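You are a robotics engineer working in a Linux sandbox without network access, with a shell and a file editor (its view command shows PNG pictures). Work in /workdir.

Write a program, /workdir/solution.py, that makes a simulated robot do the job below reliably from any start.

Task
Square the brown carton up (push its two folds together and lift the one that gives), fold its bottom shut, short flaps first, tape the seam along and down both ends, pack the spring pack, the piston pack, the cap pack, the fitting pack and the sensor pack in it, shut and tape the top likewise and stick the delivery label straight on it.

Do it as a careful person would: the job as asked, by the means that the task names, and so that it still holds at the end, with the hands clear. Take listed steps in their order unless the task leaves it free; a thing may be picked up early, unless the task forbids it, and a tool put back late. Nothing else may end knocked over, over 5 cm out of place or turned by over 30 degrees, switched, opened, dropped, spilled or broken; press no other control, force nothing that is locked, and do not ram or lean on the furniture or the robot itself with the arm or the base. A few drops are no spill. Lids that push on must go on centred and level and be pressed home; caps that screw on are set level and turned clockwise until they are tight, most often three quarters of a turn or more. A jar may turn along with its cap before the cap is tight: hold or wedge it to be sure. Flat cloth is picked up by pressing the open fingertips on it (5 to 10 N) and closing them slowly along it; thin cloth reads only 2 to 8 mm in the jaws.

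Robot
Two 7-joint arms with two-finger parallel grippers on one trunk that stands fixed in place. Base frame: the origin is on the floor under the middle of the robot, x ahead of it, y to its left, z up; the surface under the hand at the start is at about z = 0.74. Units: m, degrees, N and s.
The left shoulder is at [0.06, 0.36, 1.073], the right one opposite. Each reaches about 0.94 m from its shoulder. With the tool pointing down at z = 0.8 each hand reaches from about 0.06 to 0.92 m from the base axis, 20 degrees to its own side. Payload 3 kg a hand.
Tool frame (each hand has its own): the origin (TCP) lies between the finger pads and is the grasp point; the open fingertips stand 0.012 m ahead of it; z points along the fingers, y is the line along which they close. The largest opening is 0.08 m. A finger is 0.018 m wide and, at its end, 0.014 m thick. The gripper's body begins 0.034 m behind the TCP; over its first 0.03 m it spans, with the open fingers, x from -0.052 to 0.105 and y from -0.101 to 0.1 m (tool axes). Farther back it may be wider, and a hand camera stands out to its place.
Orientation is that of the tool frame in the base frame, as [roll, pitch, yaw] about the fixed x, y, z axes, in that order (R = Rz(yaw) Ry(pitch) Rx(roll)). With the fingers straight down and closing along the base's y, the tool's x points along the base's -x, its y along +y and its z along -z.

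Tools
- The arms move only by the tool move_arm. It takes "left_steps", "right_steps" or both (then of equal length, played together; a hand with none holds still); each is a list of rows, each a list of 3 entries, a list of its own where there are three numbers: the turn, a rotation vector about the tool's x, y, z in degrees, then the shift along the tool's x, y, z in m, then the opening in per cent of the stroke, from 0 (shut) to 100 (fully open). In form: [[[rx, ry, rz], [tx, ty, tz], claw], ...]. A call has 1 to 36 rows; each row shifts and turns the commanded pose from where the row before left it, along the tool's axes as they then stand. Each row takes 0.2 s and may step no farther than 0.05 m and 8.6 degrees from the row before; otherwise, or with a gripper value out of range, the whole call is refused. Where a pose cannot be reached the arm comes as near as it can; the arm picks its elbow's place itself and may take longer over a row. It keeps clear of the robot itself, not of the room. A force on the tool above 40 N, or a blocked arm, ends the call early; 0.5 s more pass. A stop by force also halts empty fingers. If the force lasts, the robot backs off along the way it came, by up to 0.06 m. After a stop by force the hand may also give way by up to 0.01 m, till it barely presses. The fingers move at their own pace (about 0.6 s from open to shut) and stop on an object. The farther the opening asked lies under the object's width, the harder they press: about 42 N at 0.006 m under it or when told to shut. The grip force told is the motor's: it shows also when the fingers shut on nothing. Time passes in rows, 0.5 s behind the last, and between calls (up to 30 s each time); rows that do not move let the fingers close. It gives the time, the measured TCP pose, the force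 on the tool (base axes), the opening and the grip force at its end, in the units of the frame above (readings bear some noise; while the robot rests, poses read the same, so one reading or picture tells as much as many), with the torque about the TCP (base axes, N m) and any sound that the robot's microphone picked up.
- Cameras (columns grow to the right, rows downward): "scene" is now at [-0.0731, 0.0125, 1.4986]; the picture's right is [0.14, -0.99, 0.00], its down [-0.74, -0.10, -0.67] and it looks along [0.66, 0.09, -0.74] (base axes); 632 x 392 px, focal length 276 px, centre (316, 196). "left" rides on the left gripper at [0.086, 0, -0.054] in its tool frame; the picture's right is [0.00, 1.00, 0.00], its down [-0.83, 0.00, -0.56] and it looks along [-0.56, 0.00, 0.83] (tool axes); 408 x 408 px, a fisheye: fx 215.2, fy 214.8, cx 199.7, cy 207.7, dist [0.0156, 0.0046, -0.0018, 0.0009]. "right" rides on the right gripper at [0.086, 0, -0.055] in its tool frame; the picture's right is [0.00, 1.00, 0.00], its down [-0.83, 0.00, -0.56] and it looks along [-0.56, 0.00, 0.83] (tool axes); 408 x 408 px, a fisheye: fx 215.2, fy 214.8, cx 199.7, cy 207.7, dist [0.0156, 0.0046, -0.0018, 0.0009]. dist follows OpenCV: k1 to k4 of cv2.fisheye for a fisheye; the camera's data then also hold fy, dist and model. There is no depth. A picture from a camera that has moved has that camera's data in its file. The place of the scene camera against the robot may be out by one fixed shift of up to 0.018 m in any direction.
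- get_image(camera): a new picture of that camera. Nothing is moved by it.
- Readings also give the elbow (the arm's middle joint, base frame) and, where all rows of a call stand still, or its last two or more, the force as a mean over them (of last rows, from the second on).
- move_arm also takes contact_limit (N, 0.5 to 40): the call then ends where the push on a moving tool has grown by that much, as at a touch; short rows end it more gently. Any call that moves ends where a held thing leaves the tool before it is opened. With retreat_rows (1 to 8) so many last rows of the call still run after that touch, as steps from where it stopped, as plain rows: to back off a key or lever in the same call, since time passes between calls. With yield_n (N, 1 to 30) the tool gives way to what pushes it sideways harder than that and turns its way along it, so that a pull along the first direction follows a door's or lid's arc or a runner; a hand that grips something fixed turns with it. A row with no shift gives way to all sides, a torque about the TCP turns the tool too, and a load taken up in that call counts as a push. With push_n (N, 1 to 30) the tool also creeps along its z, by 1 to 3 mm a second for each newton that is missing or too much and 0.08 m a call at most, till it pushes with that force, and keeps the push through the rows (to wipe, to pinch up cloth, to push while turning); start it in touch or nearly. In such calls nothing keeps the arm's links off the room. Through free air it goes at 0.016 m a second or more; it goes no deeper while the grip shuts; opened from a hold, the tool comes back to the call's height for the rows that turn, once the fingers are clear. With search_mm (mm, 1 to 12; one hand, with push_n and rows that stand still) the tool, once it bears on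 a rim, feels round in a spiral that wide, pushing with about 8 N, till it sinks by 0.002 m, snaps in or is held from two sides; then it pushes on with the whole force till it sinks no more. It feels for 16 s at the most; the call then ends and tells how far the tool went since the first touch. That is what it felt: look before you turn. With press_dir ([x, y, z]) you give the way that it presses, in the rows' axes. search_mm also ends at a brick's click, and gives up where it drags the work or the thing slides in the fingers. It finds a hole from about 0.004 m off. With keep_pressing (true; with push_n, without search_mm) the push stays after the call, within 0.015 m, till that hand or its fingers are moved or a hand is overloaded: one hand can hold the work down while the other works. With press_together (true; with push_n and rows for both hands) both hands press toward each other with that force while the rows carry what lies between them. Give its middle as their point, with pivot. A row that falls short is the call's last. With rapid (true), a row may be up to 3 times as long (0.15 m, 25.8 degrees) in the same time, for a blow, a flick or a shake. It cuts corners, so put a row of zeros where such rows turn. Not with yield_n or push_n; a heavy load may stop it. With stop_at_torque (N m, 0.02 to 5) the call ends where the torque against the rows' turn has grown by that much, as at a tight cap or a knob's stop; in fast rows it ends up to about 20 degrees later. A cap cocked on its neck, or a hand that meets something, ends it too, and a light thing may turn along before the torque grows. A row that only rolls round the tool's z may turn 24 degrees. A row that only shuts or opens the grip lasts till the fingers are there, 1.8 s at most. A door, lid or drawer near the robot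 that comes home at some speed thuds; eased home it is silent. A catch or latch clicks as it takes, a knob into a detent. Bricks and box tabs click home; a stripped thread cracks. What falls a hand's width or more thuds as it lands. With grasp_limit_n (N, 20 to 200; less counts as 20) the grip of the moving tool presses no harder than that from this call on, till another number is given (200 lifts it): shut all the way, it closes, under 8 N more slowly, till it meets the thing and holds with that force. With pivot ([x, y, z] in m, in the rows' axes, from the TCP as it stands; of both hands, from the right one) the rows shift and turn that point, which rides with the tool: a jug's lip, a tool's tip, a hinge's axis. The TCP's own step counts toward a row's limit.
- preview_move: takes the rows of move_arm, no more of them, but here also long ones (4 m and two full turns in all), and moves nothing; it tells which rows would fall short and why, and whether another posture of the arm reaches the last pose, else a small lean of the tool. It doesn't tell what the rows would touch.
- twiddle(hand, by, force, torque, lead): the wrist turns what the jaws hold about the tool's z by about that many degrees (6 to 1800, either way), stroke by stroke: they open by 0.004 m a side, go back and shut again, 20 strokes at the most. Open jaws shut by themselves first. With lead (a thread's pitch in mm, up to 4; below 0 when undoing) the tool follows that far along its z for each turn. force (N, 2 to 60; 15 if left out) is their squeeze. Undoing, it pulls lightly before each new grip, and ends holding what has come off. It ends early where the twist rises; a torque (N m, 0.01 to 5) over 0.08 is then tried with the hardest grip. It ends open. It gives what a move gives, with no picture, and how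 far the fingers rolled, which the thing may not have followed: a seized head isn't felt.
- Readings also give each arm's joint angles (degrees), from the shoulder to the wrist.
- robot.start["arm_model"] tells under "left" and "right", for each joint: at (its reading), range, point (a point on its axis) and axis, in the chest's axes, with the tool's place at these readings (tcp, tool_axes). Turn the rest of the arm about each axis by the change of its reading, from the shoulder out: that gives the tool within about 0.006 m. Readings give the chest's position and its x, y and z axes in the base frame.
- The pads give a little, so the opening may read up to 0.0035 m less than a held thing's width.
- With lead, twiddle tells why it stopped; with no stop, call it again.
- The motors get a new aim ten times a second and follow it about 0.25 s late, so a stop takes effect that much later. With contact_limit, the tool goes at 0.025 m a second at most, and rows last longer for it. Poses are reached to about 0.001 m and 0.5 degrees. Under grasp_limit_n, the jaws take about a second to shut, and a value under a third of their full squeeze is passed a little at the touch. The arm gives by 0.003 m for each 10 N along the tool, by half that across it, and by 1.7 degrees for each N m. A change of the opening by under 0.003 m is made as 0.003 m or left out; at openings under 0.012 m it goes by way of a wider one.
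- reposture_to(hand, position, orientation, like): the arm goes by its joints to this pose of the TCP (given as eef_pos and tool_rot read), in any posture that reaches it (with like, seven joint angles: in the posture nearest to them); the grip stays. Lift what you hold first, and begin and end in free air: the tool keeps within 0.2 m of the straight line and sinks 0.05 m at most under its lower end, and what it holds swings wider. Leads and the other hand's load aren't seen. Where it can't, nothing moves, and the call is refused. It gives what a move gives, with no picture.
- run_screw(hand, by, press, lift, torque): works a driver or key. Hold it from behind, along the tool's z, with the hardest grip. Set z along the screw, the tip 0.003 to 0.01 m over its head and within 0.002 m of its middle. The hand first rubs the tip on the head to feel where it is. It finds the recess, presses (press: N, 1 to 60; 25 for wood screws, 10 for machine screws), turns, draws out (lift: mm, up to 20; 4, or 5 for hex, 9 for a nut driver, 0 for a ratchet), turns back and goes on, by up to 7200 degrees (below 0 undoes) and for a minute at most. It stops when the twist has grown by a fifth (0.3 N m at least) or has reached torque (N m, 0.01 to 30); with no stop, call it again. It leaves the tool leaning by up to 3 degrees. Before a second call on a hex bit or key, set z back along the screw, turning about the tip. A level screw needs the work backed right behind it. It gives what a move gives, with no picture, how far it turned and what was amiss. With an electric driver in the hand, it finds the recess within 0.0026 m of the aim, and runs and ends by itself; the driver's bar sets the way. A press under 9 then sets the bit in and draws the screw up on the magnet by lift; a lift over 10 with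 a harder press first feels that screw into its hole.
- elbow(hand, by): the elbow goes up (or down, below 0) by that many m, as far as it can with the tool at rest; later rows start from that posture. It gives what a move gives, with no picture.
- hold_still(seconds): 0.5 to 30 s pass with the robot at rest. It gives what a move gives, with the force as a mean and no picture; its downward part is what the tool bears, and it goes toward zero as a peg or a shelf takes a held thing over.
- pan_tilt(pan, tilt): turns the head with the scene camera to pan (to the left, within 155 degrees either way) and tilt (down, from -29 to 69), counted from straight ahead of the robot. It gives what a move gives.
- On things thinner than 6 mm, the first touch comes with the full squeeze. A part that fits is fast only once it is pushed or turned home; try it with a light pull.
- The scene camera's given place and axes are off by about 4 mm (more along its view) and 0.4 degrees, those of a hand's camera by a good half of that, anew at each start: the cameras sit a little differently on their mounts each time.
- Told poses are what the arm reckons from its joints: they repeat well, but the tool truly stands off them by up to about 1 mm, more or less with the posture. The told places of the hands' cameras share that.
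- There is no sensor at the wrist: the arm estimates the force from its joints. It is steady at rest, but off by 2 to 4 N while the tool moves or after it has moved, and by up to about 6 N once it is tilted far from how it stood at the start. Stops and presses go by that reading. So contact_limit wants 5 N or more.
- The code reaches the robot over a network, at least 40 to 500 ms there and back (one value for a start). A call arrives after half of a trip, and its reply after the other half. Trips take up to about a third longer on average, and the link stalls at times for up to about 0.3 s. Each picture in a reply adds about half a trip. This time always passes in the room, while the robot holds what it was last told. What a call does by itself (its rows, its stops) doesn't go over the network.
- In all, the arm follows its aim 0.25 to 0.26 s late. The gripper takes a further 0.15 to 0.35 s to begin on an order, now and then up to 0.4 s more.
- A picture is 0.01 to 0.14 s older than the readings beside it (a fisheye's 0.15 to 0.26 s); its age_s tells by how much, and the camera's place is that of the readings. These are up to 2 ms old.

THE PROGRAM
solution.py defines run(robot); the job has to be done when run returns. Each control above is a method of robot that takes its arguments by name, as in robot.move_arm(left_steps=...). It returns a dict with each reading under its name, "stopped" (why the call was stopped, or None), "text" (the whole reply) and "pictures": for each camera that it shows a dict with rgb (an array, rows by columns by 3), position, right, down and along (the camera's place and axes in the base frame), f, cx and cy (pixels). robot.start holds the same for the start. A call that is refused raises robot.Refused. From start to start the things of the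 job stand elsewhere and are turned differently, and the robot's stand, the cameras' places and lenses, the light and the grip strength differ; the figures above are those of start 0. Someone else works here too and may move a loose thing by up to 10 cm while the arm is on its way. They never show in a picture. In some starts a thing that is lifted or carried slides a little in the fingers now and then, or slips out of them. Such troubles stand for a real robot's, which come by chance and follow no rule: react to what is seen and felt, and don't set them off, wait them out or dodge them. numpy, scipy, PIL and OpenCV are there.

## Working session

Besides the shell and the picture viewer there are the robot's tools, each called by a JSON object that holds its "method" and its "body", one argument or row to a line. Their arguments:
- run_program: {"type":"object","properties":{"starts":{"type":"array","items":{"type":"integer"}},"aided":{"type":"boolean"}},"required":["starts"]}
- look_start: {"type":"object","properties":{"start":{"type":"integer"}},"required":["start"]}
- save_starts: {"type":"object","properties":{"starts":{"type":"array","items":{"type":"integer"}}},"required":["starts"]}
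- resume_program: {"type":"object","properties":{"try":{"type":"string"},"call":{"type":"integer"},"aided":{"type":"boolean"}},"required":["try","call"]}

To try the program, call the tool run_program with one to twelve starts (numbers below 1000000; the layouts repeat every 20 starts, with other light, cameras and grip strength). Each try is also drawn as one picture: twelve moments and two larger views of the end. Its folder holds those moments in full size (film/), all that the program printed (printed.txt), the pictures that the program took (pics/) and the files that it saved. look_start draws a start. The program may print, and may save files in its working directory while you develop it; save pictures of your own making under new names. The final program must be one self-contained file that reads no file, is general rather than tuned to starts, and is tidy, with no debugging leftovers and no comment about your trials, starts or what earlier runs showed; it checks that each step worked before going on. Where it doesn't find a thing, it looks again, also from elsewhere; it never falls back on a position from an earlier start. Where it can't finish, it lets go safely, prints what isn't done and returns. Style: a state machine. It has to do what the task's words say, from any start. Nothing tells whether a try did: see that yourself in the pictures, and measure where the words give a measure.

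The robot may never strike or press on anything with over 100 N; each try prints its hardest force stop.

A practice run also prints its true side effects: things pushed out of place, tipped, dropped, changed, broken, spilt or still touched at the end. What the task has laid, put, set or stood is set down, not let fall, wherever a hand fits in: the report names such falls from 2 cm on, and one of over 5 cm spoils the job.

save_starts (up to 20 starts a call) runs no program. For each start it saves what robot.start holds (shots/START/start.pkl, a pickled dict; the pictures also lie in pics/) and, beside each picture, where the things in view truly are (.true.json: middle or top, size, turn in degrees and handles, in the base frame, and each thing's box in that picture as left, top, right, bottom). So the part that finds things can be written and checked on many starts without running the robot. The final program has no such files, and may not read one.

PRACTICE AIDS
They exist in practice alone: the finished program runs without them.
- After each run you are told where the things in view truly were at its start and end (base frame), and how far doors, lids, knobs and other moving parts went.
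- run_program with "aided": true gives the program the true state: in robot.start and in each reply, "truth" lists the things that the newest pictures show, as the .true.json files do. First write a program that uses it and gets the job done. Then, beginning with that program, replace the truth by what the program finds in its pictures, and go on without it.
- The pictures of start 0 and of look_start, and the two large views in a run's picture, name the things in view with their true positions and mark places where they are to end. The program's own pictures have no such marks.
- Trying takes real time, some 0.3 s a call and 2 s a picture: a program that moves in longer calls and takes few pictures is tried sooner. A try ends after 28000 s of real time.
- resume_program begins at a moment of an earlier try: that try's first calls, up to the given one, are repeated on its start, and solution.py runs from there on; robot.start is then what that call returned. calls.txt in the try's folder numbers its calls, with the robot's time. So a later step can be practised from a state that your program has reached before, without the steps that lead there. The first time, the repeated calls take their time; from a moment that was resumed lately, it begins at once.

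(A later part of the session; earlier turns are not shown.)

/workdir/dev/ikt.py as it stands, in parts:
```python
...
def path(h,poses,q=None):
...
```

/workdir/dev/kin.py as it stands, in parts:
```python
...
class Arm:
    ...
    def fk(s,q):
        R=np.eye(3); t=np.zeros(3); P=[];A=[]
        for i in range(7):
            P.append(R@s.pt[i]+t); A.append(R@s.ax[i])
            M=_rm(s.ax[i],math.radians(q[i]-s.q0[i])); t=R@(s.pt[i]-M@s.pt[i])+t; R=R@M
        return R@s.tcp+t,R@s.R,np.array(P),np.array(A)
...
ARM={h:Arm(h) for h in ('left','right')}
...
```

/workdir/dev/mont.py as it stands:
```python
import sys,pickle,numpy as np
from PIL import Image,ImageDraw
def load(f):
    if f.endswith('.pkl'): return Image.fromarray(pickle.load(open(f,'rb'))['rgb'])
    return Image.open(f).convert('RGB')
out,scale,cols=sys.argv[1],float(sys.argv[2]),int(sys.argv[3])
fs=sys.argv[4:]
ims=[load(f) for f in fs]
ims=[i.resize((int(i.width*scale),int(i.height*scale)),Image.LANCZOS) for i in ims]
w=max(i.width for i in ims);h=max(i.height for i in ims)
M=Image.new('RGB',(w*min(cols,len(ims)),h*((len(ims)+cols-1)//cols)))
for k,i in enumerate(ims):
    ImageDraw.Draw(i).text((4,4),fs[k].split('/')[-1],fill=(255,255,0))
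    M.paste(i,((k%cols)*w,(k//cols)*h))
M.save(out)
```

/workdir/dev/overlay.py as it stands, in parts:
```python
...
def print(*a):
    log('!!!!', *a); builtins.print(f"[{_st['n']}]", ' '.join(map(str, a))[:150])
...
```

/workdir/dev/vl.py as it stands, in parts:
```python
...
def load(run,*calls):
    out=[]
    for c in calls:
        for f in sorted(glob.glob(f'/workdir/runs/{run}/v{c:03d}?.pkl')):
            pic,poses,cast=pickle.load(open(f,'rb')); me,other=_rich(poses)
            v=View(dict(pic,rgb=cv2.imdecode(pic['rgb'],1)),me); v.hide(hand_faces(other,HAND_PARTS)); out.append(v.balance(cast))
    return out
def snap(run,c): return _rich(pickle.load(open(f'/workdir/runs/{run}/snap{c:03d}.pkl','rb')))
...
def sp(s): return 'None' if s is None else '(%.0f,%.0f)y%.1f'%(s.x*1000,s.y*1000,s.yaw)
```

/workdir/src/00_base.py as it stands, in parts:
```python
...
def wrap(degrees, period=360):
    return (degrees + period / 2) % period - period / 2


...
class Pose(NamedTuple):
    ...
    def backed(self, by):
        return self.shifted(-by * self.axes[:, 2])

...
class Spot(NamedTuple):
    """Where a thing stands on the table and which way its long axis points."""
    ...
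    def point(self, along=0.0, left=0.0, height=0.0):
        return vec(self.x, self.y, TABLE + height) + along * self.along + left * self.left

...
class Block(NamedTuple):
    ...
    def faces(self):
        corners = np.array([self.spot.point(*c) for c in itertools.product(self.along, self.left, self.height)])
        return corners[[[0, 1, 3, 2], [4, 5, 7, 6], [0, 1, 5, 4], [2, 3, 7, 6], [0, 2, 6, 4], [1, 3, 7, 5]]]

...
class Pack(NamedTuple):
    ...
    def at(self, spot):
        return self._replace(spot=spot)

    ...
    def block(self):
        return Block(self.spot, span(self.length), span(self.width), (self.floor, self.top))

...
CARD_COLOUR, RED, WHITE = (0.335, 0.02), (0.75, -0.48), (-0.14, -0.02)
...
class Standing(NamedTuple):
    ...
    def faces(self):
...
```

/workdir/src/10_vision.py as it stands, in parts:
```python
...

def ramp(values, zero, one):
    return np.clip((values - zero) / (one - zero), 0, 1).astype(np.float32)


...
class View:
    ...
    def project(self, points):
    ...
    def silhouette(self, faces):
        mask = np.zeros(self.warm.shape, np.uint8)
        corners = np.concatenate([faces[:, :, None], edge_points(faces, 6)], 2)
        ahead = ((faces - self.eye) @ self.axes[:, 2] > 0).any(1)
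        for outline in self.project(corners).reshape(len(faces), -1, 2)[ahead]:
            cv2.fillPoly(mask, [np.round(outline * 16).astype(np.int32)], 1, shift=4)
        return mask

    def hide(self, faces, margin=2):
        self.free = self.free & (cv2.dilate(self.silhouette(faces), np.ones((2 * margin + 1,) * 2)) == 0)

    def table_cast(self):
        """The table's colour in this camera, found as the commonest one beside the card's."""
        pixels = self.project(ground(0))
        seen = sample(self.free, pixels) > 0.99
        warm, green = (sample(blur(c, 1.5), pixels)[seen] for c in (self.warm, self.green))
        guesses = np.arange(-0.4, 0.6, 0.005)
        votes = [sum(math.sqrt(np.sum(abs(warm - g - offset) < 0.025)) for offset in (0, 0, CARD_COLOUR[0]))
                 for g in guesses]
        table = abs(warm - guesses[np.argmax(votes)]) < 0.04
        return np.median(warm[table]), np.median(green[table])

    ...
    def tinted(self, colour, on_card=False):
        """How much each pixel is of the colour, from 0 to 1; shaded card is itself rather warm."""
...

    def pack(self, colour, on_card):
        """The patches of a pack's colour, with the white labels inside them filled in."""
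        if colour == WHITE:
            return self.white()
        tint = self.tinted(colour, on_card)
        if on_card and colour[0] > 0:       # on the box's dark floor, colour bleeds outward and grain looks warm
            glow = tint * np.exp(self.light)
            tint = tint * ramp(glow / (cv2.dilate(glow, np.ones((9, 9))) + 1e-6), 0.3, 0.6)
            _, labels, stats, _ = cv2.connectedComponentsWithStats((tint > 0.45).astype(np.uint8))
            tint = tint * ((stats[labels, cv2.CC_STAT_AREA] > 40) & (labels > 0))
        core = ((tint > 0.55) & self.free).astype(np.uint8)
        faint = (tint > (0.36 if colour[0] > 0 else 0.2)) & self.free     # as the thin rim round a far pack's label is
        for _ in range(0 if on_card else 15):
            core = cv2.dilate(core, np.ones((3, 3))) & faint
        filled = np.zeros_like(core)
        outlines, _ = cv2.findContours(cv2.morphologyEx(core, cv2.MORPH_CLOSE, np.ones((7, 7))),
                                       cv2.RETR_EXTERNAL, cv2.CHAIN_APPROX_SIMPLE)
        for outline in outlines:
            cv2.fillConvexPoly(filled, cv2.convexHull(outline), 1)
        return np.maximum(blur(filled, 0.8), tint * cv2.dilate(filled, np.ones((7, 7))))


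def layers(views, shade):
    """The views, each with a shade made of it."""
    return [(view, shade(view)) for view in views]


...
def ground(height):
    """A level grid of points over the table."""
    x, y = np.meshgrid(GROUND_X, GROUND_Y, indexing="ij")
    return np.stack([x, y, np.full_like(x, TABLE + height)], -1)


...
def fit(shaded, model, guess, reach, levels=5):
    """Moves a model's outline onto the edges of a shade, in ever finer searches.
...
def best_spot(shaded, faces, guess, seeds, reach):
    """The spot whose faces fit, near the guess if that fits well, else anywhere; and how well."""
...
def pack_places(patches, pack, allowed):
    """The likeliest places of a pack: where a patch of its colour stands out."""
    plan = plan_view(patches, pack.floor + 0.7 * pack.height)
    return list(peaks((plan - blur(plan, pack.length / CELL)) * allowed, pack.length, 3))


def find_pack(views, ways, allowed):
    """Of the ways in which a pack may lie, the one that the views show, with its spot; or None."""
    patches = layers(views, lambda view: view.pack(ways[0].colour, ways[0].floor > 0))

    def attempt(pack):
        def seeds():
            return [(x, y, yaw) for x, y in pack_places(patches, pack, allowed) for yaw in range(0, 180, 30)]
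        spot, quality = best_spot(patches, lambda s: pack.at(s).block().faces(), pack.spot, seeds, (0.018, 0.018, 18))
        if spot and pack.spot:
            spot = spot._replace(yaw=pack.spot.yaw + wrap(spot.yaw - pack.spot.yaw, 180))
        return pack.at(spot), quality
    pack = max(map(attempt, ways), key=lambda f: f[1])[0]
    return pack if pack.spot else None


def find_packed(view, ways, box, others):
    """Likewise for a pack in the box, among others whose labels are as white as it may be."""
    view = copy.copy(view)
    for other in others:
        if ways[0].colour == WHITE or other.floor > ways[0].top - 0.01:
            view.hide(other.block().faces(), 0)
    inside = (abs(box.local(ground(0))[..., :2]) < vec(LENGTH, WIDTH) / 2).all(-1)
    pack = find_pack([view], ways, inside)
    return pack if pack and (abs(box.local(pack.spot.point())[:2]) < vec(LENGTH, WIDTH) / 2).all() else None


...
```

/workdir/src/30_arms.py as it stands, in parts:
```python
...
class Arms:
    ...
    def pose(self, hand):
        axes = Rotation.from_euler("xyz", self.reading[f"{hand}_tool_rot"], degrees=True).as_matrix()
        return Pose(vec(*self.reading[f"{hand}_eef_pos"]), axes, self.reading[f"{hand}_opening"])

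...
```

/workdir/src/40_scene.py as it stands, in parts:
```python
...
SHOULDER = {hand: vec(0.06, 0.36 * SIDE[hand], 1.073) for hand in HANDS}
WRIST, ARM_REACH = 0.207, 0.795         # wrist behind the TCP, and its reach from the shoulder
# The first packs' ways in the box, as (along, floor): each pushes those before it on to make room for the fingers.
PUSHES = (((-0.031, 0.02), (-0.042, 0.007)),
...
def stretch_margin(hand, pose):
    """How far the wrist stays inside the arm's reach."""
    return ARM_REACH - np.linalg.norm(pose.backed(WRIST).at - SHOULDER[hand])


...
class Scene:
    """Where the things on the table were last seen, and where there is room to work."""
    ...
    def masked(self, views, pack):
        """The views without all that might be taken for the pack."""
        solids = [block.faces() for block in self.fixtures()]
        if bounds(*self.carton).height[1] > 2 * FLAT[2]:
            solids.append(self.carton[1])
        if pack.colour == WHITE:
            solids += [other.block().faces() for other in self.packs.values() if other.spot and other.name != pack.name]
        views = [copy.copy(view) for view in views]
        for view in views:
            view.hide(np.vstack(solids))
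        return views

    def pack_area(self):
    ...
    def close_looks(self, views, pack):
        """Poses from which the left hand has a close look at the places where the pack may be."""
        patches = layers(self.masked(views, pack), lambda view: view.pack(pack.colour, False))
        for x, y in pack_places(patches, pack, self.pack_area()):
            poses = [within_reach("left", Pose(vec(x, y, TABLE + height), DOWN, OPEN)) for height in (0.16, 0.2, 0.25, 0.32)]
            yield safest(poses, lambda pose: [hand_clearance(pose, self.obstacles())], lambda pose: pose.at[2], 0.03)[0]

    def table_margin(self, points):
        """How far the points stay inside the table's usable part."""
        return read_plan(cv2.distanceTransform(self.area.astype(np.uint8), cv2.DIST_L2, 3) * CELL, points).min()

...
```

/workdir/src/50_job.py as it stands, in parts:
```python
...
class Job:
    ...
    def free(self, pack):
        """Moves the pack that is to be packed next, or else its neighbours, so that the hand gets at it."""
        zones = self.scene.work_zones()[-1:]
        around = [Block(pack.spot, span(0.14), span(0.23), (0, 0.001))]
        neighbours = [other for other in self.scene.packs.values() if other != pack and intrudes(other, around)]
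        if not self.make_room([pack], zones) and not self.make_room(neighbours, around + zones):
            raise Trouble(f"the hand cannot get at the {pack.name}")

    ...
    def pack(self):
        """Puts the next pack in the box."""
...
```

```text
truly, at the start (base frame, m): brown carton middle [0.712, -0.165, 0.742], turned -96.0 degrees; spring pack middle [0.546, 0.051, 0.756], turned -63.0 degrees; brown carton inside top [0.667, -0.16, 0.823], turned -96.0 degrees; piston pack middle [0.572, 0.272, 0.755], turned -100.0 degrees; cap pack middle [0.656, 0.199, 0.761], turned -68.0 degrees; fitting pack middle [0.551, 0.148, 0.755], turned 10.0 degrees; sensor pack middle [0.72, 0.018, 0.758], turned 82.0 degrees; delivery label middle [0.865, 0.069, 0.815], turned -83.0 degrees; brown carton back bottom flap middle [0.606, -0.315, 0.751], turned to 0.0 degrees (shut 90.0, open 0.0); brown carton back wall middle [0.696, -0.324, 0.751], turned to 178.0 degrees (shut 90.0, open 0.0); brown carton front bottom flap middle [0.621, -0.156, 0.742], turned to 0.0 degrees (shut 90.0, open 0.0); brown carton left bottom flap middle [0.629, -0.116, 0.748], turned to 0.0 degrees (shut 90.0, open 0.0); brown carton left wall middle [0.716, -0.125, 0.748], turned to 2.0 degrees (shut 90.0, open 0.0); brown carton back top flap middle [0.787, -0.333, 0.751], turned to 0.0 degrees (shut 90.0, open 0.0); brown carton front top flap middle [0.803, -0.173, 0.742], turned to 0.0 degrees (shut 90.0, open 0.0); brown carton left top flap middle [0.803, -0.133, 0.748], turned to 0.0 degrees (shut 90.0, open 0.0)
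truly, at the end (base frame, m): brown carton middle [0.592, -0.263, 0.792], turned -180.0 degrees; delivery label middle [0.595, -0.213, 0.845], turned -91.0 degrees; brown carton front top flap middle [0.592, -0.222, 0.843], turned to 90.1 degrees (shut 90.0, open 0.0); red tape gun middle [0.696, -0.527, 0.769], turned 5.0 degrees; brown carton right top flap middle [0.508, -0.18, 0.839], turned to 89.8 degrees (shut 90.0, open 0.0); brown carton right wall middle [0.467, -0.182, 0.792], turned to 88.0 degrees (shut 90.0, open 0.0)
truly, parts that move: brown carton back bottom flap turns from 90 (shut) to 0 (open) degrees: 0 at the start, -90.2 to 90.3 on the way, 90 at the end; brown carton back wall turns from 90 (shut) to 0 (open) degrees: 178 at the start, 46.4 to 178 on the way, 92 at the end; brown carton front bottom flap turns from 90 (shut) to 0 (open) degrees: 0 at the start, -89.7 to 90.3 on the way, 90 at the end; brown carton left bottom flap turns from 90 (shut) to 0 (open) degrees: 0 at the start, 0 to 91.5 on the way, 89.7 at the end; brown carton left wall turns from 90 (shut) to 0 (open) degrees: 2 at the start, 2 to 133.6 on the way, 88 at the end; brown carton back top flap turns from 90 (shut) to 0 (open) degrees: 0 at the start, -85.1 to 90.3 on the way, 90 at the end; brown carton front top flap turns from 90 (shut) to 0 (open) degrees: 0 at the start, -83.7 to 90.3 on the way, 90.1 at the end; brown carton left top flap turns from 90 (shut) to 0 (open) degrees: 0 at the start, -1.5 to 90.3 on the way, 89.8 at the end
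[314] Trouble in state pack: stopped in row 16 (left hand): the held thing left the tool; the commanded pose is now the measured one
[501] The job is done.
[501] real 2062 s

start 101: the program ran to its end; ended at 1021 s after 490 calls; force stops 0; side effects: none; picture: runs/078_start101/film.png
truly, at the start (base frame, m): brown carton middle [0.725, -0.19, 0.742], turned -90.0 degrees; spring pack middle [0.617, 0.024, 0.756], turned -76.0 degrees; brown carton inside top [0.68, -0.19, 0.823], turned -90.0 degrees; piston pack middle [0.62, 0.175, 0.755], turned 30.0 degrees; cap pack middle [0.726, 0.119, 0.761], turned 89.0 degrees; fitting pack middle [0.705, 0.005, 0.755], turned -95.0 degrees; sensor pack middle [0.84, -0.021, 0.758], turned -89.0 degrees; delivery label middle [0.815, 0.115, 0.815], turned -90.0 degrees; brown carton back bottom flap middle [0.634, -0.35, 0.751], turned to 0.0 degrees (shut 90.0, open 0.0); brown carton back wall middle [0.725, -0.35, 0.751], turned to 178.0 degrees (shut 90.0, open 0.0); brown carton front bottom flap middle [0.634, -0.19, 0.742], turned to 0.0 degrees (shut 90.0, open 0.0); brown carton left bottom flap middle [0.638, -0.15, 0.748], turned to 0.0 degrees (shut 90.0, open 0.0); brown carton left wall middle [0.725, -0.15, 0.748], turned to 2.0 degrees (shut 90.0, open 0.0); brown carton back top flap middle [0.816, -0.35, 0.751], turned to 0.0 degrees (shut 90.0, open 0.0); label feeder middle [0.841, 0.115, 0.777], turned -90.0 degrees; brown carton front top flap middle [0.816, -0.19, 0.742], turned to 0.0 degrees (shut 90.0, open 0.0)
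truly, at the end (base frame, m): brown carton middle [0.644, -0.201, 0.792], turned -180.0 degrees; delivery label middle [0.647, -0.154, 0.845], turned -90.0 degrees; red tape gun middle [0.743, -0.577, 0.769], turned 6.0 degrees; brown carton back top flap middle [0.637, -0.079, 0.843], turned to 90.1 degrees (shut 90.0, open 0.0); brown carton front top flap middle [0.643, -0.161, 0.843], turned to 90.1 degrees (shut 90.0, open 0.0); brown carton back wall middle [0.637, -0.038, 0.792], turned to 92.3 degrees (shut 90.0, open 0.0)
truly, parts that move: brown carton back bottom flap turns from 90 (shut) to 0 (open) degrees: 0 at the start, -90.2 to 90.3 on the way, 90 at the end; brown carton back wall turns from 90 (shut) to 0 (open) degrees: 178 at the start, 46.7 to 178 on the way, 92.3 at the end; brown carton front bottom flap turns from 90 (shut) to 0 (open) degrees: 0 at the start, -90.3 to 90.3 on the way, 90 at the end; brown carton left bottom flap turns from 90 (shut) to 0 (open) degrees: 0 at the start, 0 to 92.5 on the way, 89.7 at the end; brown carton left wall turns from 90 (shut) to 0 (open) degrees: 2 at the start, 2 to 133.3 on the way, 87.7 at the end; brown carton back top flap turns from 90 (shut) to 0 (open) degrees: 0 at the start, -85 to 90.3 on the way, 90.1 at the end; brown carton front top flap turns from 90 (shut) to 0 (open) degrees: 0 at the start, -83.8 to 90.3 on the way, 90.1 at the end; brown carton left top flap turns from 90 (shut) to 0 (open) degrees: 0 at the start, -1.5 to 90.9 on the way, 89.8 at the end
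[490] The job is done.
[490] real 1963 s
```

```bash
cd /workdir
./lg 078_start67 280 305 | cut -c1-200; ./lg 078_start62 360 372 | cut -c1-220;  ./lg 078_start62 478 514 | cut -c1-220
```

```text
# /workdir/runs/078_start67
280 604s stow:2194 L(537,-225,940) q(58,47,-20,72,48,70,117)
281 605s go_both>travel:2194 L(569,-184,990) R(500,-500,1100)
 SEE spring pack (515,-224)y90.1 0.032
==== pack (call 283, real 1204 s)
284 612s go_both>travel:2192 L(404,264,896) miss2/0 R(500,-500,1099)
 SEE piston pack None None
!!!! Trouble in state pack: the piston pack is not where it was
288 615s release:1633 L(411,254,924)F(-1,2,-4) R(500,-500,1099)
289 618s go>travel:1633 L(500,260,1101)
290 619s go>travel:1633 R(500,-500,1099)
291 620s go>travel:1633 L(500,260,1101)
==== pack (call 291, real 1224 s)
292 624s go_both>travel:2180 L(570,-184,991) R(500,-500,1099)
 SEE spring pack (515,-224)y90.8 0.032
 SEE piston pack None None
295 629s look_round>travel:2182 L(571,120,1099) R(569,-280,1100)
 SEE piston pack (401,262)y131.9 0.03
299 634s go_both>travel:2192 L(401,263,896) R(499,-500,1101)
 SEE piston pack None None
!!!! Trouble in state pack: the piston pack is not where it was
303 636s release:1633 L(409,254,925) R(500,-500,1100)
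304 639s go>travel:1633 L(501,259,1100)
305 640s go>travel:1633 R(500,-500,1100)
# /workdir/runs/078_start62
 SEE carton (579,-178)y0.6 (88.8,-45.1,-41.5,1.1,6.4) q0.93
==== crease (call 362, real 1439 s)
363 750s go_both>travel:1933 L(500,260,1100) R(701,-176,952)
364 751s press:1934 R(700,-177,948)
365 753s press:1934 R(701,-176,932) miss7/0 STOP row 1 (right hand): touch
366 753s press:1934 R(701,-176,932) miss3/0
367 755s :1937 R(681,-177,930) miss95/0 q(23,26,-7,104,4,50,13) STOP row 6 (right hand): touch C_left_T=6
!!!! Trouble in state crease: the fingers slipped off the short flap
369 757s release:1633 L(500,260,1100) R(680,-177,960)
370 758s go>travel:1633 L(500,260,1100)
371 761s go>travel:1633 R(499,-500,1100)F(-1,-3,-1)
372 762s go>travel:1633 L(501,261,1100)
==== inspect (call 372, real 1458 s)
# /workdir/runs/078_start62
 SEE carton (581,-180)y0.3 (90.0,103.9,97.9,90.0,90.2) q0.87
479 992s go_both>travel:2274 L(700,197,963) R(501,-500,1099)
 SEE label (725,195)y0.1
482 997s go>travel:2274 L(654,196,827)
483 1000s take_label:2274 L(704,196,850) delivery_label=(744,196,826)y-90t6
484 1002s take_label:2274 L(690,195,838)F(3,2,4) miss3/1 o2.0/28N delivery_label=(749,196,824)y-90
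485 1007s take_label:2274 L(584,195,944) o0.0/34N delivery_label=(622,195,888)y-90t59
486 1008s reposture_to ease>reposture:2275 L(584,195,944) o0.0/34N
487 1011s go>travel:2279 L(579,-216,952) o0.0/34N C=(581,-264,792)y179t90 cap=(600,-194,764)y89 sensor=(598,-193,803)y89 delivery_label=(617,-201,896)y-86t58
488 1015s :2280 L(546,-215,870) o0.0/27N STOP row 17 (left hand): the held thing left the tool C=(594,-265,792)y178t90 cap=(613,-196,764)y89 sensor=(610,-195,803)y89 delivery_label=(613,-204,845)y-86
!!!! Trouble in state label: row 17 (left hand): the held thing left the tool
490 1016s release:1633 L(530,-215,894) o0.0/27N R(501,-500,1099)
491 1020s go>travel:1633 L(500,260,1099)
492 1022s go>travel:1633 R(500,-500,1100)
493 1023s go>travel:1633 L(500,259,1100)
==== check_label (call 493, real 1902 s)
494 1026s go_both>travel:2301 L(494,-77,1140) R(495,-284,1140)F(-0,-4,-1)
495 1030s reposture_to ease>reposture:2301 L(494,-77,1140)F(1,4,-1)
 SEE carton (596,-184)y-1.6 (89.3,109.8,91.3,90.0,90.2) q0.90
 SEE stuck label (613,-208)y3.8 goal (595,-220)y-1.6
501 1037s go_both>travel:2307 L(499,259,1101) R(644,-202,897)
502 1040s rub:2308 R(644,-202,880)
503 1044s rub:2308 R(605,-205,881)
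504 1048s rub:2308 R(567,-207,881) miss2/0
==== check_label (call 504, real 1931 s)
505 1052s go_both>travel:2301 L(511,-78,1140) R(506,-284,1140)
 SEE carton (595,-183)y-1.7 (89.6,107.7,91.4,90.0,90.2) q0.89
 SEE stuck label (613,-208)y3.7 goal (594,-219)y-1.7
511 1056s release:1633 L(511,-77,1140) R(506,-284,1140)
512 1059s go>travel:1633 L(500,260,1100)
513 1061s go>travel:1633 R(499,-500,1100)
514 1063s go>travel:1633 L(500,260,1100)
!!!! The job is done.
!!!! real 1951 s
```

```bash
cd /workdir; ./lg 078_start76 30 42 | cut -c1-330; ./lg 078_start81 66 90 | cut -c1-200; ./lg 078_start79 234 243 | cut -c1-200; python3 dev/mont.py /tmp/m.jpg 0.8 3 runs/078_start67/f286_pack_pis.jpg runs/078_start81/f077_pack_sen.jpg $(ls runs/078_start62/f*stuck.jpg | tail -1)
```

```text
# /workdir/runs/078_start76
30 59s make_room>restage:1807 L(661,170,767)F(1,1,5) o49.7/28N piston=(659,168,755)y37
31 60s restage>jaws:1807 L(661,170,766)F(1,2,4)
32 61s make_room>restage:1807 L(660,170,897)
 SEE piston pack (659,170)y36.8 0.03
==== clear (call 34, real 151 s)
35 69s go_both>travel:1807 L(835,-116,897) R(500,-500,1101) 
 SEE fitting pack (838,-115)y65.3 0.03
38 72s restage>pick:1807 L(835,-114,852)F(-0,0,4) miss55/2 q(28,85,13,28,-24,29,-165) {'left hand out of reach, approached as far as the arm can': 'row 2 (row 2: the arm is stretched; short by 0.023 m and 1.0 degrees)'}
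!!!! Trouble in state clear: a hand did not get to its pose
40 73s release:1633 L(817,-106,875)F(1,-0,4) R(500,-500,1101)
41 81s go>travel:1633 L(502,260,1102) miss3/1
42 82s go>travel:1633 R(500,-500,1101)
# /workdir/runs/078_start81
 SEE sensor pack (786,-47)y89.6 0.036
==== clear (call 67, real 274 s)
68 144s go_both>travel:1807 L(745,-46,911) R(500,-500,1099)
 SEE sensor pack (785,-40)y87.7 0.036
71 148s drag>press:1807 L(743,-39,796)
72 150s drag>press:1807 L(744,-40,781) miss6/0 STOP row 1 (left hand): touchi
73 151s drag>press:1807 L(743,-40,781)F(-1,-2,4) miss3/0
74 153s make_room>drag:1807 L(709,-39,780)F(4,-2,4) miss3/0 sensor=(751,-41,758)y-89
75 154s make_room>drag:1807 L(709,-39,908)
 SEE sensor pack None None
!!!! Trouble in state clear: the sensor pack is not where it was
79 158s release:1633 L(703,-40,936) R(500,-500,1099)
80 162s go>travel:1633 L(500,260,1100)
81 164s go>travel:1633 R(500,-500,1100)
82 165s go>travel:1633 L(500,260,1100)
==== clear (call 82, real 319 s)
83 168s look_round>travel:1805 L(570,121,1100) R(570,-279,1100)
 SEE sensor pack None None
87 174s look_round>travel:1805 L(721,200,1050) R(720,-451,1050)
 SEE sensor pack None None
# /workdir/runs/078_start79
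 SEE spring pack (528,-196)y92.9 0.032
==== pack (call 235, real 1136 s)
236 577s go_both>travel:2192 L(512,184,896) R(501,-499,1100)
 SEE piston pack (516,187)y44.1 0.03
239 580s pick:2192 L(516,186,797) piston=(506,143,755)y-133
240 582s pick:2192 L(517,186,779) miss12/0 STOP row 1 (left hand): touchi piston=(506,134,755)y-133
!!!! Trouble in state pack: the fingers met something on their way to the piston pack
242 583s release:1633 L(524,194,806) R(500,-500,1100)
243 587s go>travel:1633 L(501,259,1100)
```

View /tmp/m.jpg

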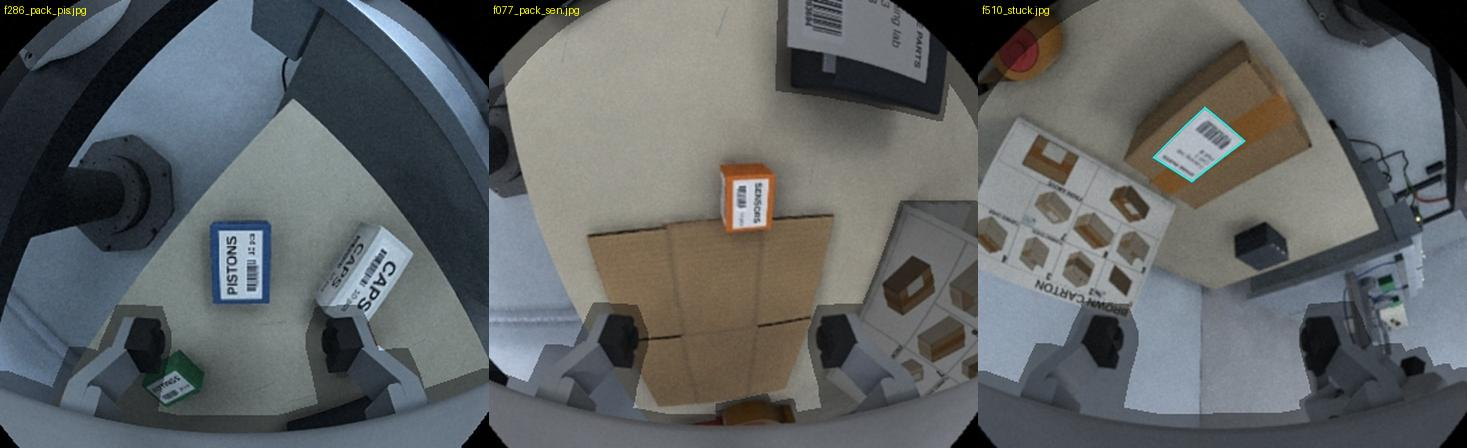

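```bash
cd /workdir; cat > /tmp/t2.py <<'E'
exec(open('dev/vl.py').read())
rows=[]
for run,c,sn,name,spot in (('078_start67',286,283,'piston pack',None),('078_start81',77,67,'sensor pack',Spot(.751,-.041,91))):
    d=snap(run,sn); sc=Scene(); vars(sc).update(d['scene'])
    p=sc.packs[name]; p=p.at(spot) if spot else p
    v=sc.masked(load(run,c),p)[0]; m=v.pack(p.colour,False)
    print(sp(p.spot),sc.table_margin(p.spot.point()[None]),fit([(v,m)],lambda *a:p.at(Spot(*a)).block().faces(),p.spot,(.018,.018,18)))
    rows.append(np.hstack([v.picture['rgb'],np.dstack([m*255,v.tinted(p.colour)*255,v.silhouette(p.block().faces())*255]),np.dstack([cv2.resize(sc.area.astype(np.uint8)[::-1,::-1],(408,408))*255]*3)]))
cv2.imwrite('/tmp/m.jpg',np.vstack(rows).astype(np.uint8)[...,::-1])
E
python3 /tmp/t2.py; ./lg 078_start81 90 112 | cut -c1-150 | grep -v "^[0-9]"
```

```text
(401,262)y132.0 0.062552504 (array([  0.401,   0.262, 132.015]), np.float64(0.0))
(751,-41)y91.0 0.20628016 (array([ 0.747, -0.038, 79.651]), np.float64(0.4951829446714279))
# /workdir/runs/078_start81
 SEE sensor pack None None
 SEE sensor pack (749,-41)y89.9 0.036
 SEE sensor pack (752,-40)y90.6 0.036
 SEE sensor pack (762,311)y90.2 0.036
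==== clear (call 106, real 407 s)
==== align (call 106, real 407 s)
 SEE carton (723,-195)y0.4 (-0.4) q1.00
```

View /tmp/m.jpg

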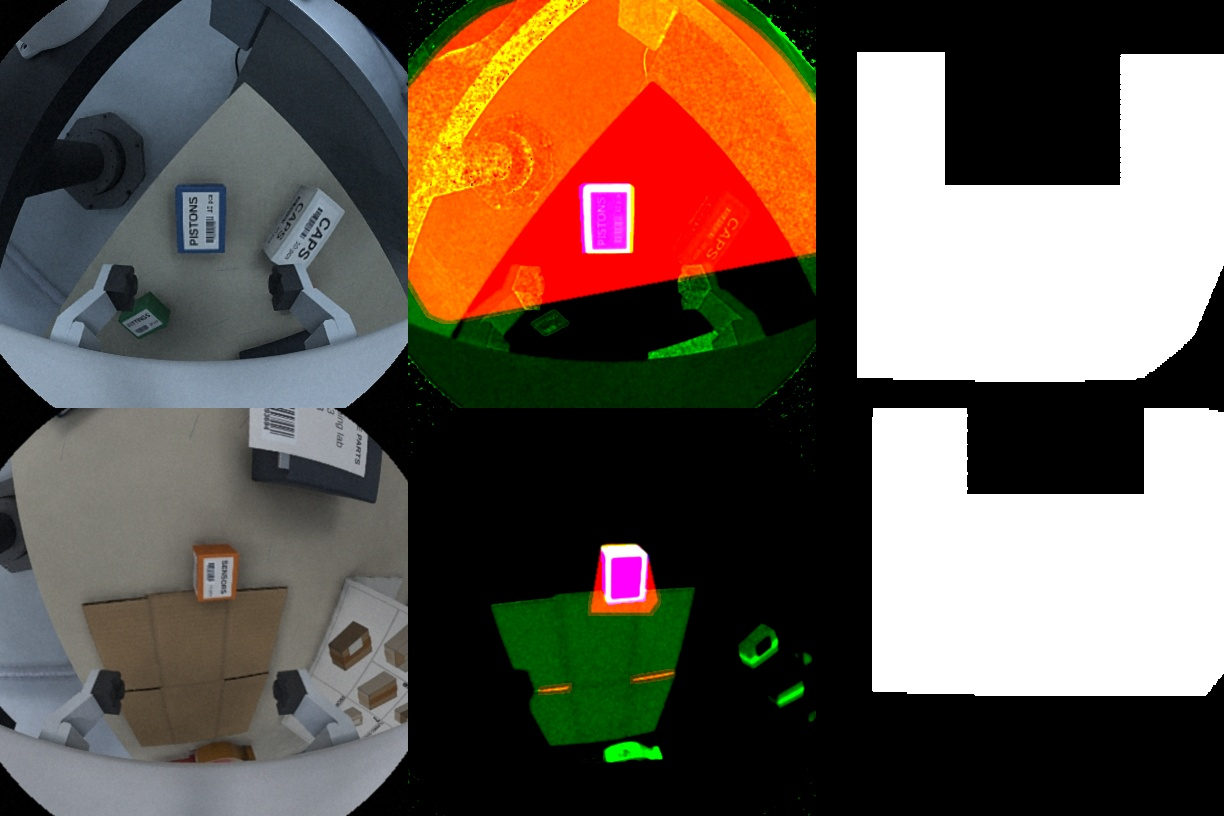

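```bash
cd /workdir; cat > /tmp/t4.py <<'E'
import sys; sys.path.insert(0,'dev')
from kin import *
np.set_printoptions(precision=4,suppress=True)
A=ARM['left']
for q in ([0,0,0,0,0,0,0],[28,85,13,28,-24,29,-165]):
    p,R,P,Ax=A.fk(np.array(q,float)); print(np.hstack([P,Ax])); print(p,R[:,2])
print(A.lo,A.hi)
E
python3 /tmp/t4.py; grep -h "stretched" runs/*/log.txt | cut -c1-260 | tail -8; ./lg 078_start76 43 60 | cut -c1-150
```

```text
[[ 0.06    0.36    1.073   0.      0.     -1.    ]
 [ 0.06    0.36    1.073  -0.0001  1.      0.    ]
 [ 0.06    0.36    1.389  -0.      0.     -1.    ]
 [ 0.1426  0.36    1.389  -0.      1.     -0.    ]
 [ 0.0601  0.36    1.7731 -0.0001 -0.     -1.    ]
 [ 0.0601  0.36    1.7731 -0.0001  1.      0.    ]
 [-0.0278  0.36    1.88   -0.0002 -0.     -1.    ]]
[-0.0278  0.3599  1.98  ] [0.0002 0.     1.    ]
[[ 0.06    0.36    1.073   0.      0.     -1.    ]
 [ 0.06    0.36    1.073   0.4694  0.883   0.    ]
 [ 0.338   0.2123  1.1006 -0.8796  0.4677 -0.0871]
 [ 0.3355  0.1926  1.0204  0.4747  0.8512 -0.2241]
 [ 0.6644 -0.0098  0.949  -0.7623  0.5248  0.3788]
 [ 0.6644 -0.0098  0.949   0.6126  0.7739  0.1605]
 [ 0.7735 -0.0902  0.9202 -0.5654  0.2871  0.7733]]
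[ 0.83   -0.1189  0.8429] [ 0.5654 -0.2871 -0.7733]
[-164.  -99. -164.    6. -164.  -33. -209.] [164.  99. 164. 174. 164. 179. 119.]
57 111s  make_room>drag>go_alone>go_both:1469 L(500,260,1100) R(809,-176,1100) miss196/1 q(7,54,11,32,1,94,4) {'right hand out of reach, approached as far as the arm can': 'row 12 (row 12: the arm is stretched; short by 0.021 m and 1.0 degrees)', "left joints 
150 313s  :2127 R(780,-186,1166)F(1,-1,-7) miss41/0 o22.1/22N q(-15,71,58,24,20,105,86) {'right hand out of reach, approached as far as the arm can': 'row 7 (row 7: the arm is stretched; short by 0.021 m and 0.0 degrees)'} red_tape_gun=(800,-180,1129)y24t90
72 147s  make_room>restage>pick:1585 L(793,-138,777) miss11/0 {'left hand out of reach, approached as far as the arm can': 'row 1 (row 1: the arm is stretched; short by 0.011 m and 0.0 degrees)'} 
229 476s  is_taped>go>travel:1851 R(782,-160,1050) miss10/4 {'right hand out of reach, approached as far as the arm can': 'row 20 (row 20: the arm is stretched; short by 0.01 m and 4.0 degrees)'} 
471 985s  go>travel:1988 R(702,-165,913) miss17/7 q(8,72,22,27,-9,117,-154) {'right hand out of reach, approached as far as the arm can': 'row 27 (row 27: the arm is stretched; short by 0.018 m and 7.0 degrees)'} C=(639,-204,792)y-180t90
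59 128s  make_room>restage>pick:1605 L(794,-138,777) miss11/0 {'left hand out of reach, approached as far as the arm can': 'row 1 (row 1: the arm is stretched; short by 0.011 m and 0.0 degrees)'} 
221 477s  go>travel:1989 R(782,-161,1051) miss14/6 q(18,61,-16,25,17,103,-155) {'right hand out of reach, approached as far as the arm can': 'row 20 (row 20: the arm is stretched; short by 0.015 m and 6.0 degrees)'} 
38 72s  make_room>restage>pick:1807 L(835,-114,852)F(-0,0,4) miss55/2 q(28,85,13,28,-24,29,-165) {'left hand out of reach, approached as far as the arm can': 'row 2 (row 2: the arm is stretched; short by 0.023 m and 1.0 degrees)'} 
# /workdir/runs/078_start76
43 83s go>travel:1633 L(502,260,1102) miss3/1
==== clear (call 43, real 185 s)
44 88s go_both>travel:1807 L(726,32,905) miss2/1 R(500,-500,1101)
 SEE sensor pack (723,33)y89.0 0.036
47 91s restage>pick:1807 L(723,33,802)
48 92s restage>pick:1807 L(723,33,773)
49 95s grip>jaws:1807 L(723,33,773) o39.6/26N
50 96s restage>pick:1807 L(722,34,793) o39.6/26N sensor=(722,33,778)y-91
51 98s go>travel:1807 L(700,50,798) o39.6/26N sensor=(699,49,784)y-122
52 100s make_room>restage:1807 L(700,50,773) o39.6/26N sensor=(700,49,758)y-122
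53 101s restage>jaws:1807 L(700,50,773)
54 102s make_room>restage:1807 L(700,51,904)
 SEE sensor pack (699,50)y58.1 0.036
==== clear (call 56, real 224 s)
57 110s go_both>travel:1807 L(500,259,1099) R(831,-155,906)F(-3,-2,1)
 SEE fitting pack (834,-118)y63.2 0.03
60 114s drag>press:1807 R(827,-159,791)
```

```bash
cd /workdir; python3 - <<'E'
import sys; sys.path.insert(0,'dev'); from ed import *
sub('scene','''WRIST, ARM_REACH = 0.207, 0.795         # wrist behind the TCP, and its reach from the shoulder
''','''WRIST, WRIST_OFFSET = 0.207, 0.088      # the wrist lies so far behind the TCP and off the tool's axis
ARM_REACH = 0.71                        # from the shoulder to the wrist
''')
sub('scene','''    return ARM_REACH - np.linalg.norm(pose.backed(WRIST).at - SHOULDER[hand])
''','''    x, y, z = (pose.backed(WRIST).at - SHOULDER[hand]) @ pose.axes
    return ARM_REACH - math.hypot(math.hypot(x, y) - WRIST_OFFSET, z)
''')
sub('vision','''    def pack(self, colour, on_card):
        """The patches of a pack's colour, with the white labels inside them filled in."""''','''    def pack(self, colour, on_card=False, growth=0):
        """The patches of a pack's colour, with the white labels inside them filled in.

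        They grow by so many pixels into what has the colour faintly, as the thin rim of a far pack has.
        """''')
sub('vision','''        faint = (tint > (0.36 if colour[0] > 0 else 0.2)) & self.free     # as the thin rim round a far pack's label is
        for _ in range(0 if on_card else 15):
''','''        faint = (tint > (0.36 if colour[0] > 0 else 0.2)) & self.free
        for _ in range(growth):
''')
sub('vision','''        for outline in outlines:
            cv2.fillConvexPoly(filled, cv2.convexHull(outline), 1)
''','''        for hull in map(cv2.convexHull, outlines):
            cv2.fillConvexPoly(filled, hull, int(cv2.contourArea(hull) < 0.3 * self.picture["f"] ** 2) or 0)
''')
sub('vision','''            cv2.fillConvexPoly(filled, hull, int(cv2.contourArea(hull) < 0.3 * self.picture["f"] ** 2) or 0)
''','''            if cv2.contourArea(hull) < 0.3 * self.picture["f"] ** 2:
                cv2.fillConvexPoly(filled, hull, 1)
''')
sub('vision','''    def table_cast(self):''','''    def confine(self, points):
        """Hides all but the close neighbourhood of the points."""
        pixels = self.project(points).round().astype(int)
        columns, rows = pixels[((pixels >= 0) & (pixels < self.free.shape[::-1])).all(1)].T
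        mask = np.zeros(self.free.shape, np.uint8)
        mask[rows, columns] = 1
        self.free = self.free & (cv2.dilate(mask, np.ones((9, 9))) > 0)

    def table_cast(self):''')
cut('vision','def find_pack(views','def find_packed','''def find_pack(views, ways, allowed):
    """Of the ways in which a pack may lie, the one that the views show, with its spot; or None."""
    def attempt(pack, patches):
        def seeds():
            return [(x, y, yaw) for x, y in pack_places(patches, pack, allowed) for yaw in range(0, 180, 30)]
        spot, quality = best_spot(patches, lambda s: pack.at(s).block().faces(), pack.spot, seeds, (0.018, 0.018, 18))
        if spot and pack.spot:
            spot = spot._replace(yaw=pack.spot.yaw + wrap(spot.yaw - pack.spot.yaw, 180))
        return quality, pack.at(spot)
    colour, on_card, fits = ways[0].colour, ways[0].floor > 0, []
    for growth in (0,) if on_card or colour == WHITE else (0, FAINT_GROWTH):
        patches = layers(views, lambda view: view.pack(colour, on_card, growth))
        fits += [attempt(way, patches) for way in ways]
        quality, pack = max(fits, key=lambda f: f[0])
        if quality > 0.85:
            break
    return pack if pack.spot else None


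''')
sub('vision','''def ramp(values, zero, one):''','''FAINT_GROWTH = 15                       # pixels by which a patch may grow into its faint edges


def ramp(values, zero, one):''')
sub('scene','view.pack(pack.colour, False))','view.pack(pack.colour, growth=FAINT_GROWTH))')
sub('scene','''            view.hide(np.vstack(solids))
''','''            view.hide(np.vstack(solids))
            view.confine(ground(0)[self.area > 0])
''')
E
cat /tmp/t10.py; cat dev/sv.py; for r in 078_start88 078_start69; do grep -A12 "take_label>go\|take_label>go_alone" runs/$r/log.txt | grep -o "^[0-9]* .*" | grep "delivery_label\|C=" | sed 's/cap=.*sensor=[^ ]*//' | cut -c1-170; done; grep -h -A1 "ease>reposture:2275" runs/078*/log.txt | grep -o " L(.*" | sed 's/ o0.0.*delivery/ /'
```

```text
exec(open('dev/sv.py').read())
for run,calls,T in dataset()[int(sys.argv[1])::2]:
    views=load(run,*calls); s=Scene(); t=time.time(); ok=s.survey(views)
    out=[]
    for p in s.packs.values():
        if not p.spot: out.append(p.name[:3]+' MISSING '+str([np.round(q.at,2) for q in s.close_looks(views,p)]))
        else:
            e=1000*p.spot.distance(T[p.name]); y=abs(wrap(p.spot.yaw-T[p.name].yaw,180))
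            if e>6 or y>3: out.append('%s %.0fmm %.0fdeg'%(p.name[:3],e,y))
    print(run,ok,sp(s.opening),sp(s.work),sp(s.taping),out,'%.0fs'%(time.time()-t),flush=True)
# survey data set with truth
exec(open('/workdir/dev/vl.py').read())
import re,os
def dataset():
    out=[]
    for d in sorted(glob.glob('/workdir/runs/0[67]*')):
        run=os.path.basename(d)
        if not os.path.exists(d+'/snap000.pkl') or not os.path.exists(d+'/f008_survey.jpg'): continue
        log=open(d+'/log.txt').read(); log=log[:log.index('SURVEY')]
        T={}
        for p in PACKS:
            m=re.search(p.name.split()[0]+r'=\((-?\d+),(-?\d+),\d+\)y(-?\d+)',log)
            if m: T[p.name]=Spot(int(m[1])/1000,int(m[2])/1000,float(m[3]))
        calls=sorted({int(f[-8:-5]) for f in glob.glob(d+'/v0*.pkl')})[:2]
        if len(T)==5: out.append((run,calls,T))
    return out
452 984s  take_label:2274 L(749,49,849) delivery_label=(776,58,830)y-74
454 992s  take_label:2274 L(634,16,944) o0.4/16N delivery_label=(658,23,903)y-74t59
455 994s  go>travel:2279 L(590,-218,952) o0.4/16N delivery_label=(612,-217,910)y-90t63
456 998s  :2280 L(558,-218,870) o0.4/16N delivery_label=(601,-217,861)y-89t2
459 1008s  :2283 R(637,-219,860)F(-5,1,4) delivery_label=(600,-217,861)y-90
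460 1010s  :2284 L(569,-217,879) delivery_label=(601,-217,861)y-90t2
461 1013s  :2285 L(518,-218,896) delivery_label=(593,-217,846)y-90t2
463 1019s  go>travel:2287 L(501,260,1099) delivery_label=(593,-217,845)y-90
476 1021s  take_label:2274 L(841,68,848) delivery_label=(870,70,829)y-83
478 1029s  take_label:2274 L(722,52,944) o0.3/24N delivery_label=(748,55,903)y-83t59
479 1032s  go>travel:2279 L(589,-214,953) o0.3/24N delivery_label=(612,-213,910)y-90t63
480 1037s  :2280 L(557,-214,870) o0.3/24N delivery_label=(601,-213,861)y-90t1
481 1039s reposture_to  swing_out>reposture:2281 R(500,-501,1100) C=(590,-263,792)y180t90 
482 1045s  go>travel:2282 R(661,-229,902) C=(590,-263,792)y-180t90 delivery_label=(599,-213,862)y-90t3
484 1049s  :2284 L(568,-214,879)F(-3,-1,-2) C=(592,-263,792)y-180t90 cap=(606,-188,764)y91 delivery_label=(603,-213,860)y-91
485 1052s  :2285 L(518,-214,897) delivery_label=(595,-213,845)y-91
 L(674,112,944) o0.4/22N 
 L(639,-157,952) o0.4/22N delivery_label=(661,-154,910)y-90t63
 L(522,213,944) o0.3/17N {'left hand out of reach, approached as far as the arm can': 'row 1'} 
 L(578,-215,952) o0.5/17N delivery_label=(599,-212,909)y-90t64
 L(584,195,944) o0.0/34N 
 L(579,-216,952) _label=(617,-201,896)y-86t58
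 L(666,338,945) o0.4/28N 
 L(589,-217,950) miss3/0 o0.4/28N delivery_label=(611,-217,909)y-90t64
 L(602,207,945) o0.5/15N 
 L(590,-216,954) miss2/1 o0.5/15N delivery_label=(613,-217,911)y-90t63
 L(622,154,944) o0.5/24N 
 L(578,-218,952) o0.5/24N delivery_label=(600,-215,910)y-90t62
 L(672,115,945) o0.4/37N 
 L(638,-160,952) o0.4/36N delivery_label=(660,-160,910)y-90t63
 L(675,165,944) o0.5/35N 
 L(637,-156,951) o0.5/35N delivery_label=(658,-157,910)y-90t63
```

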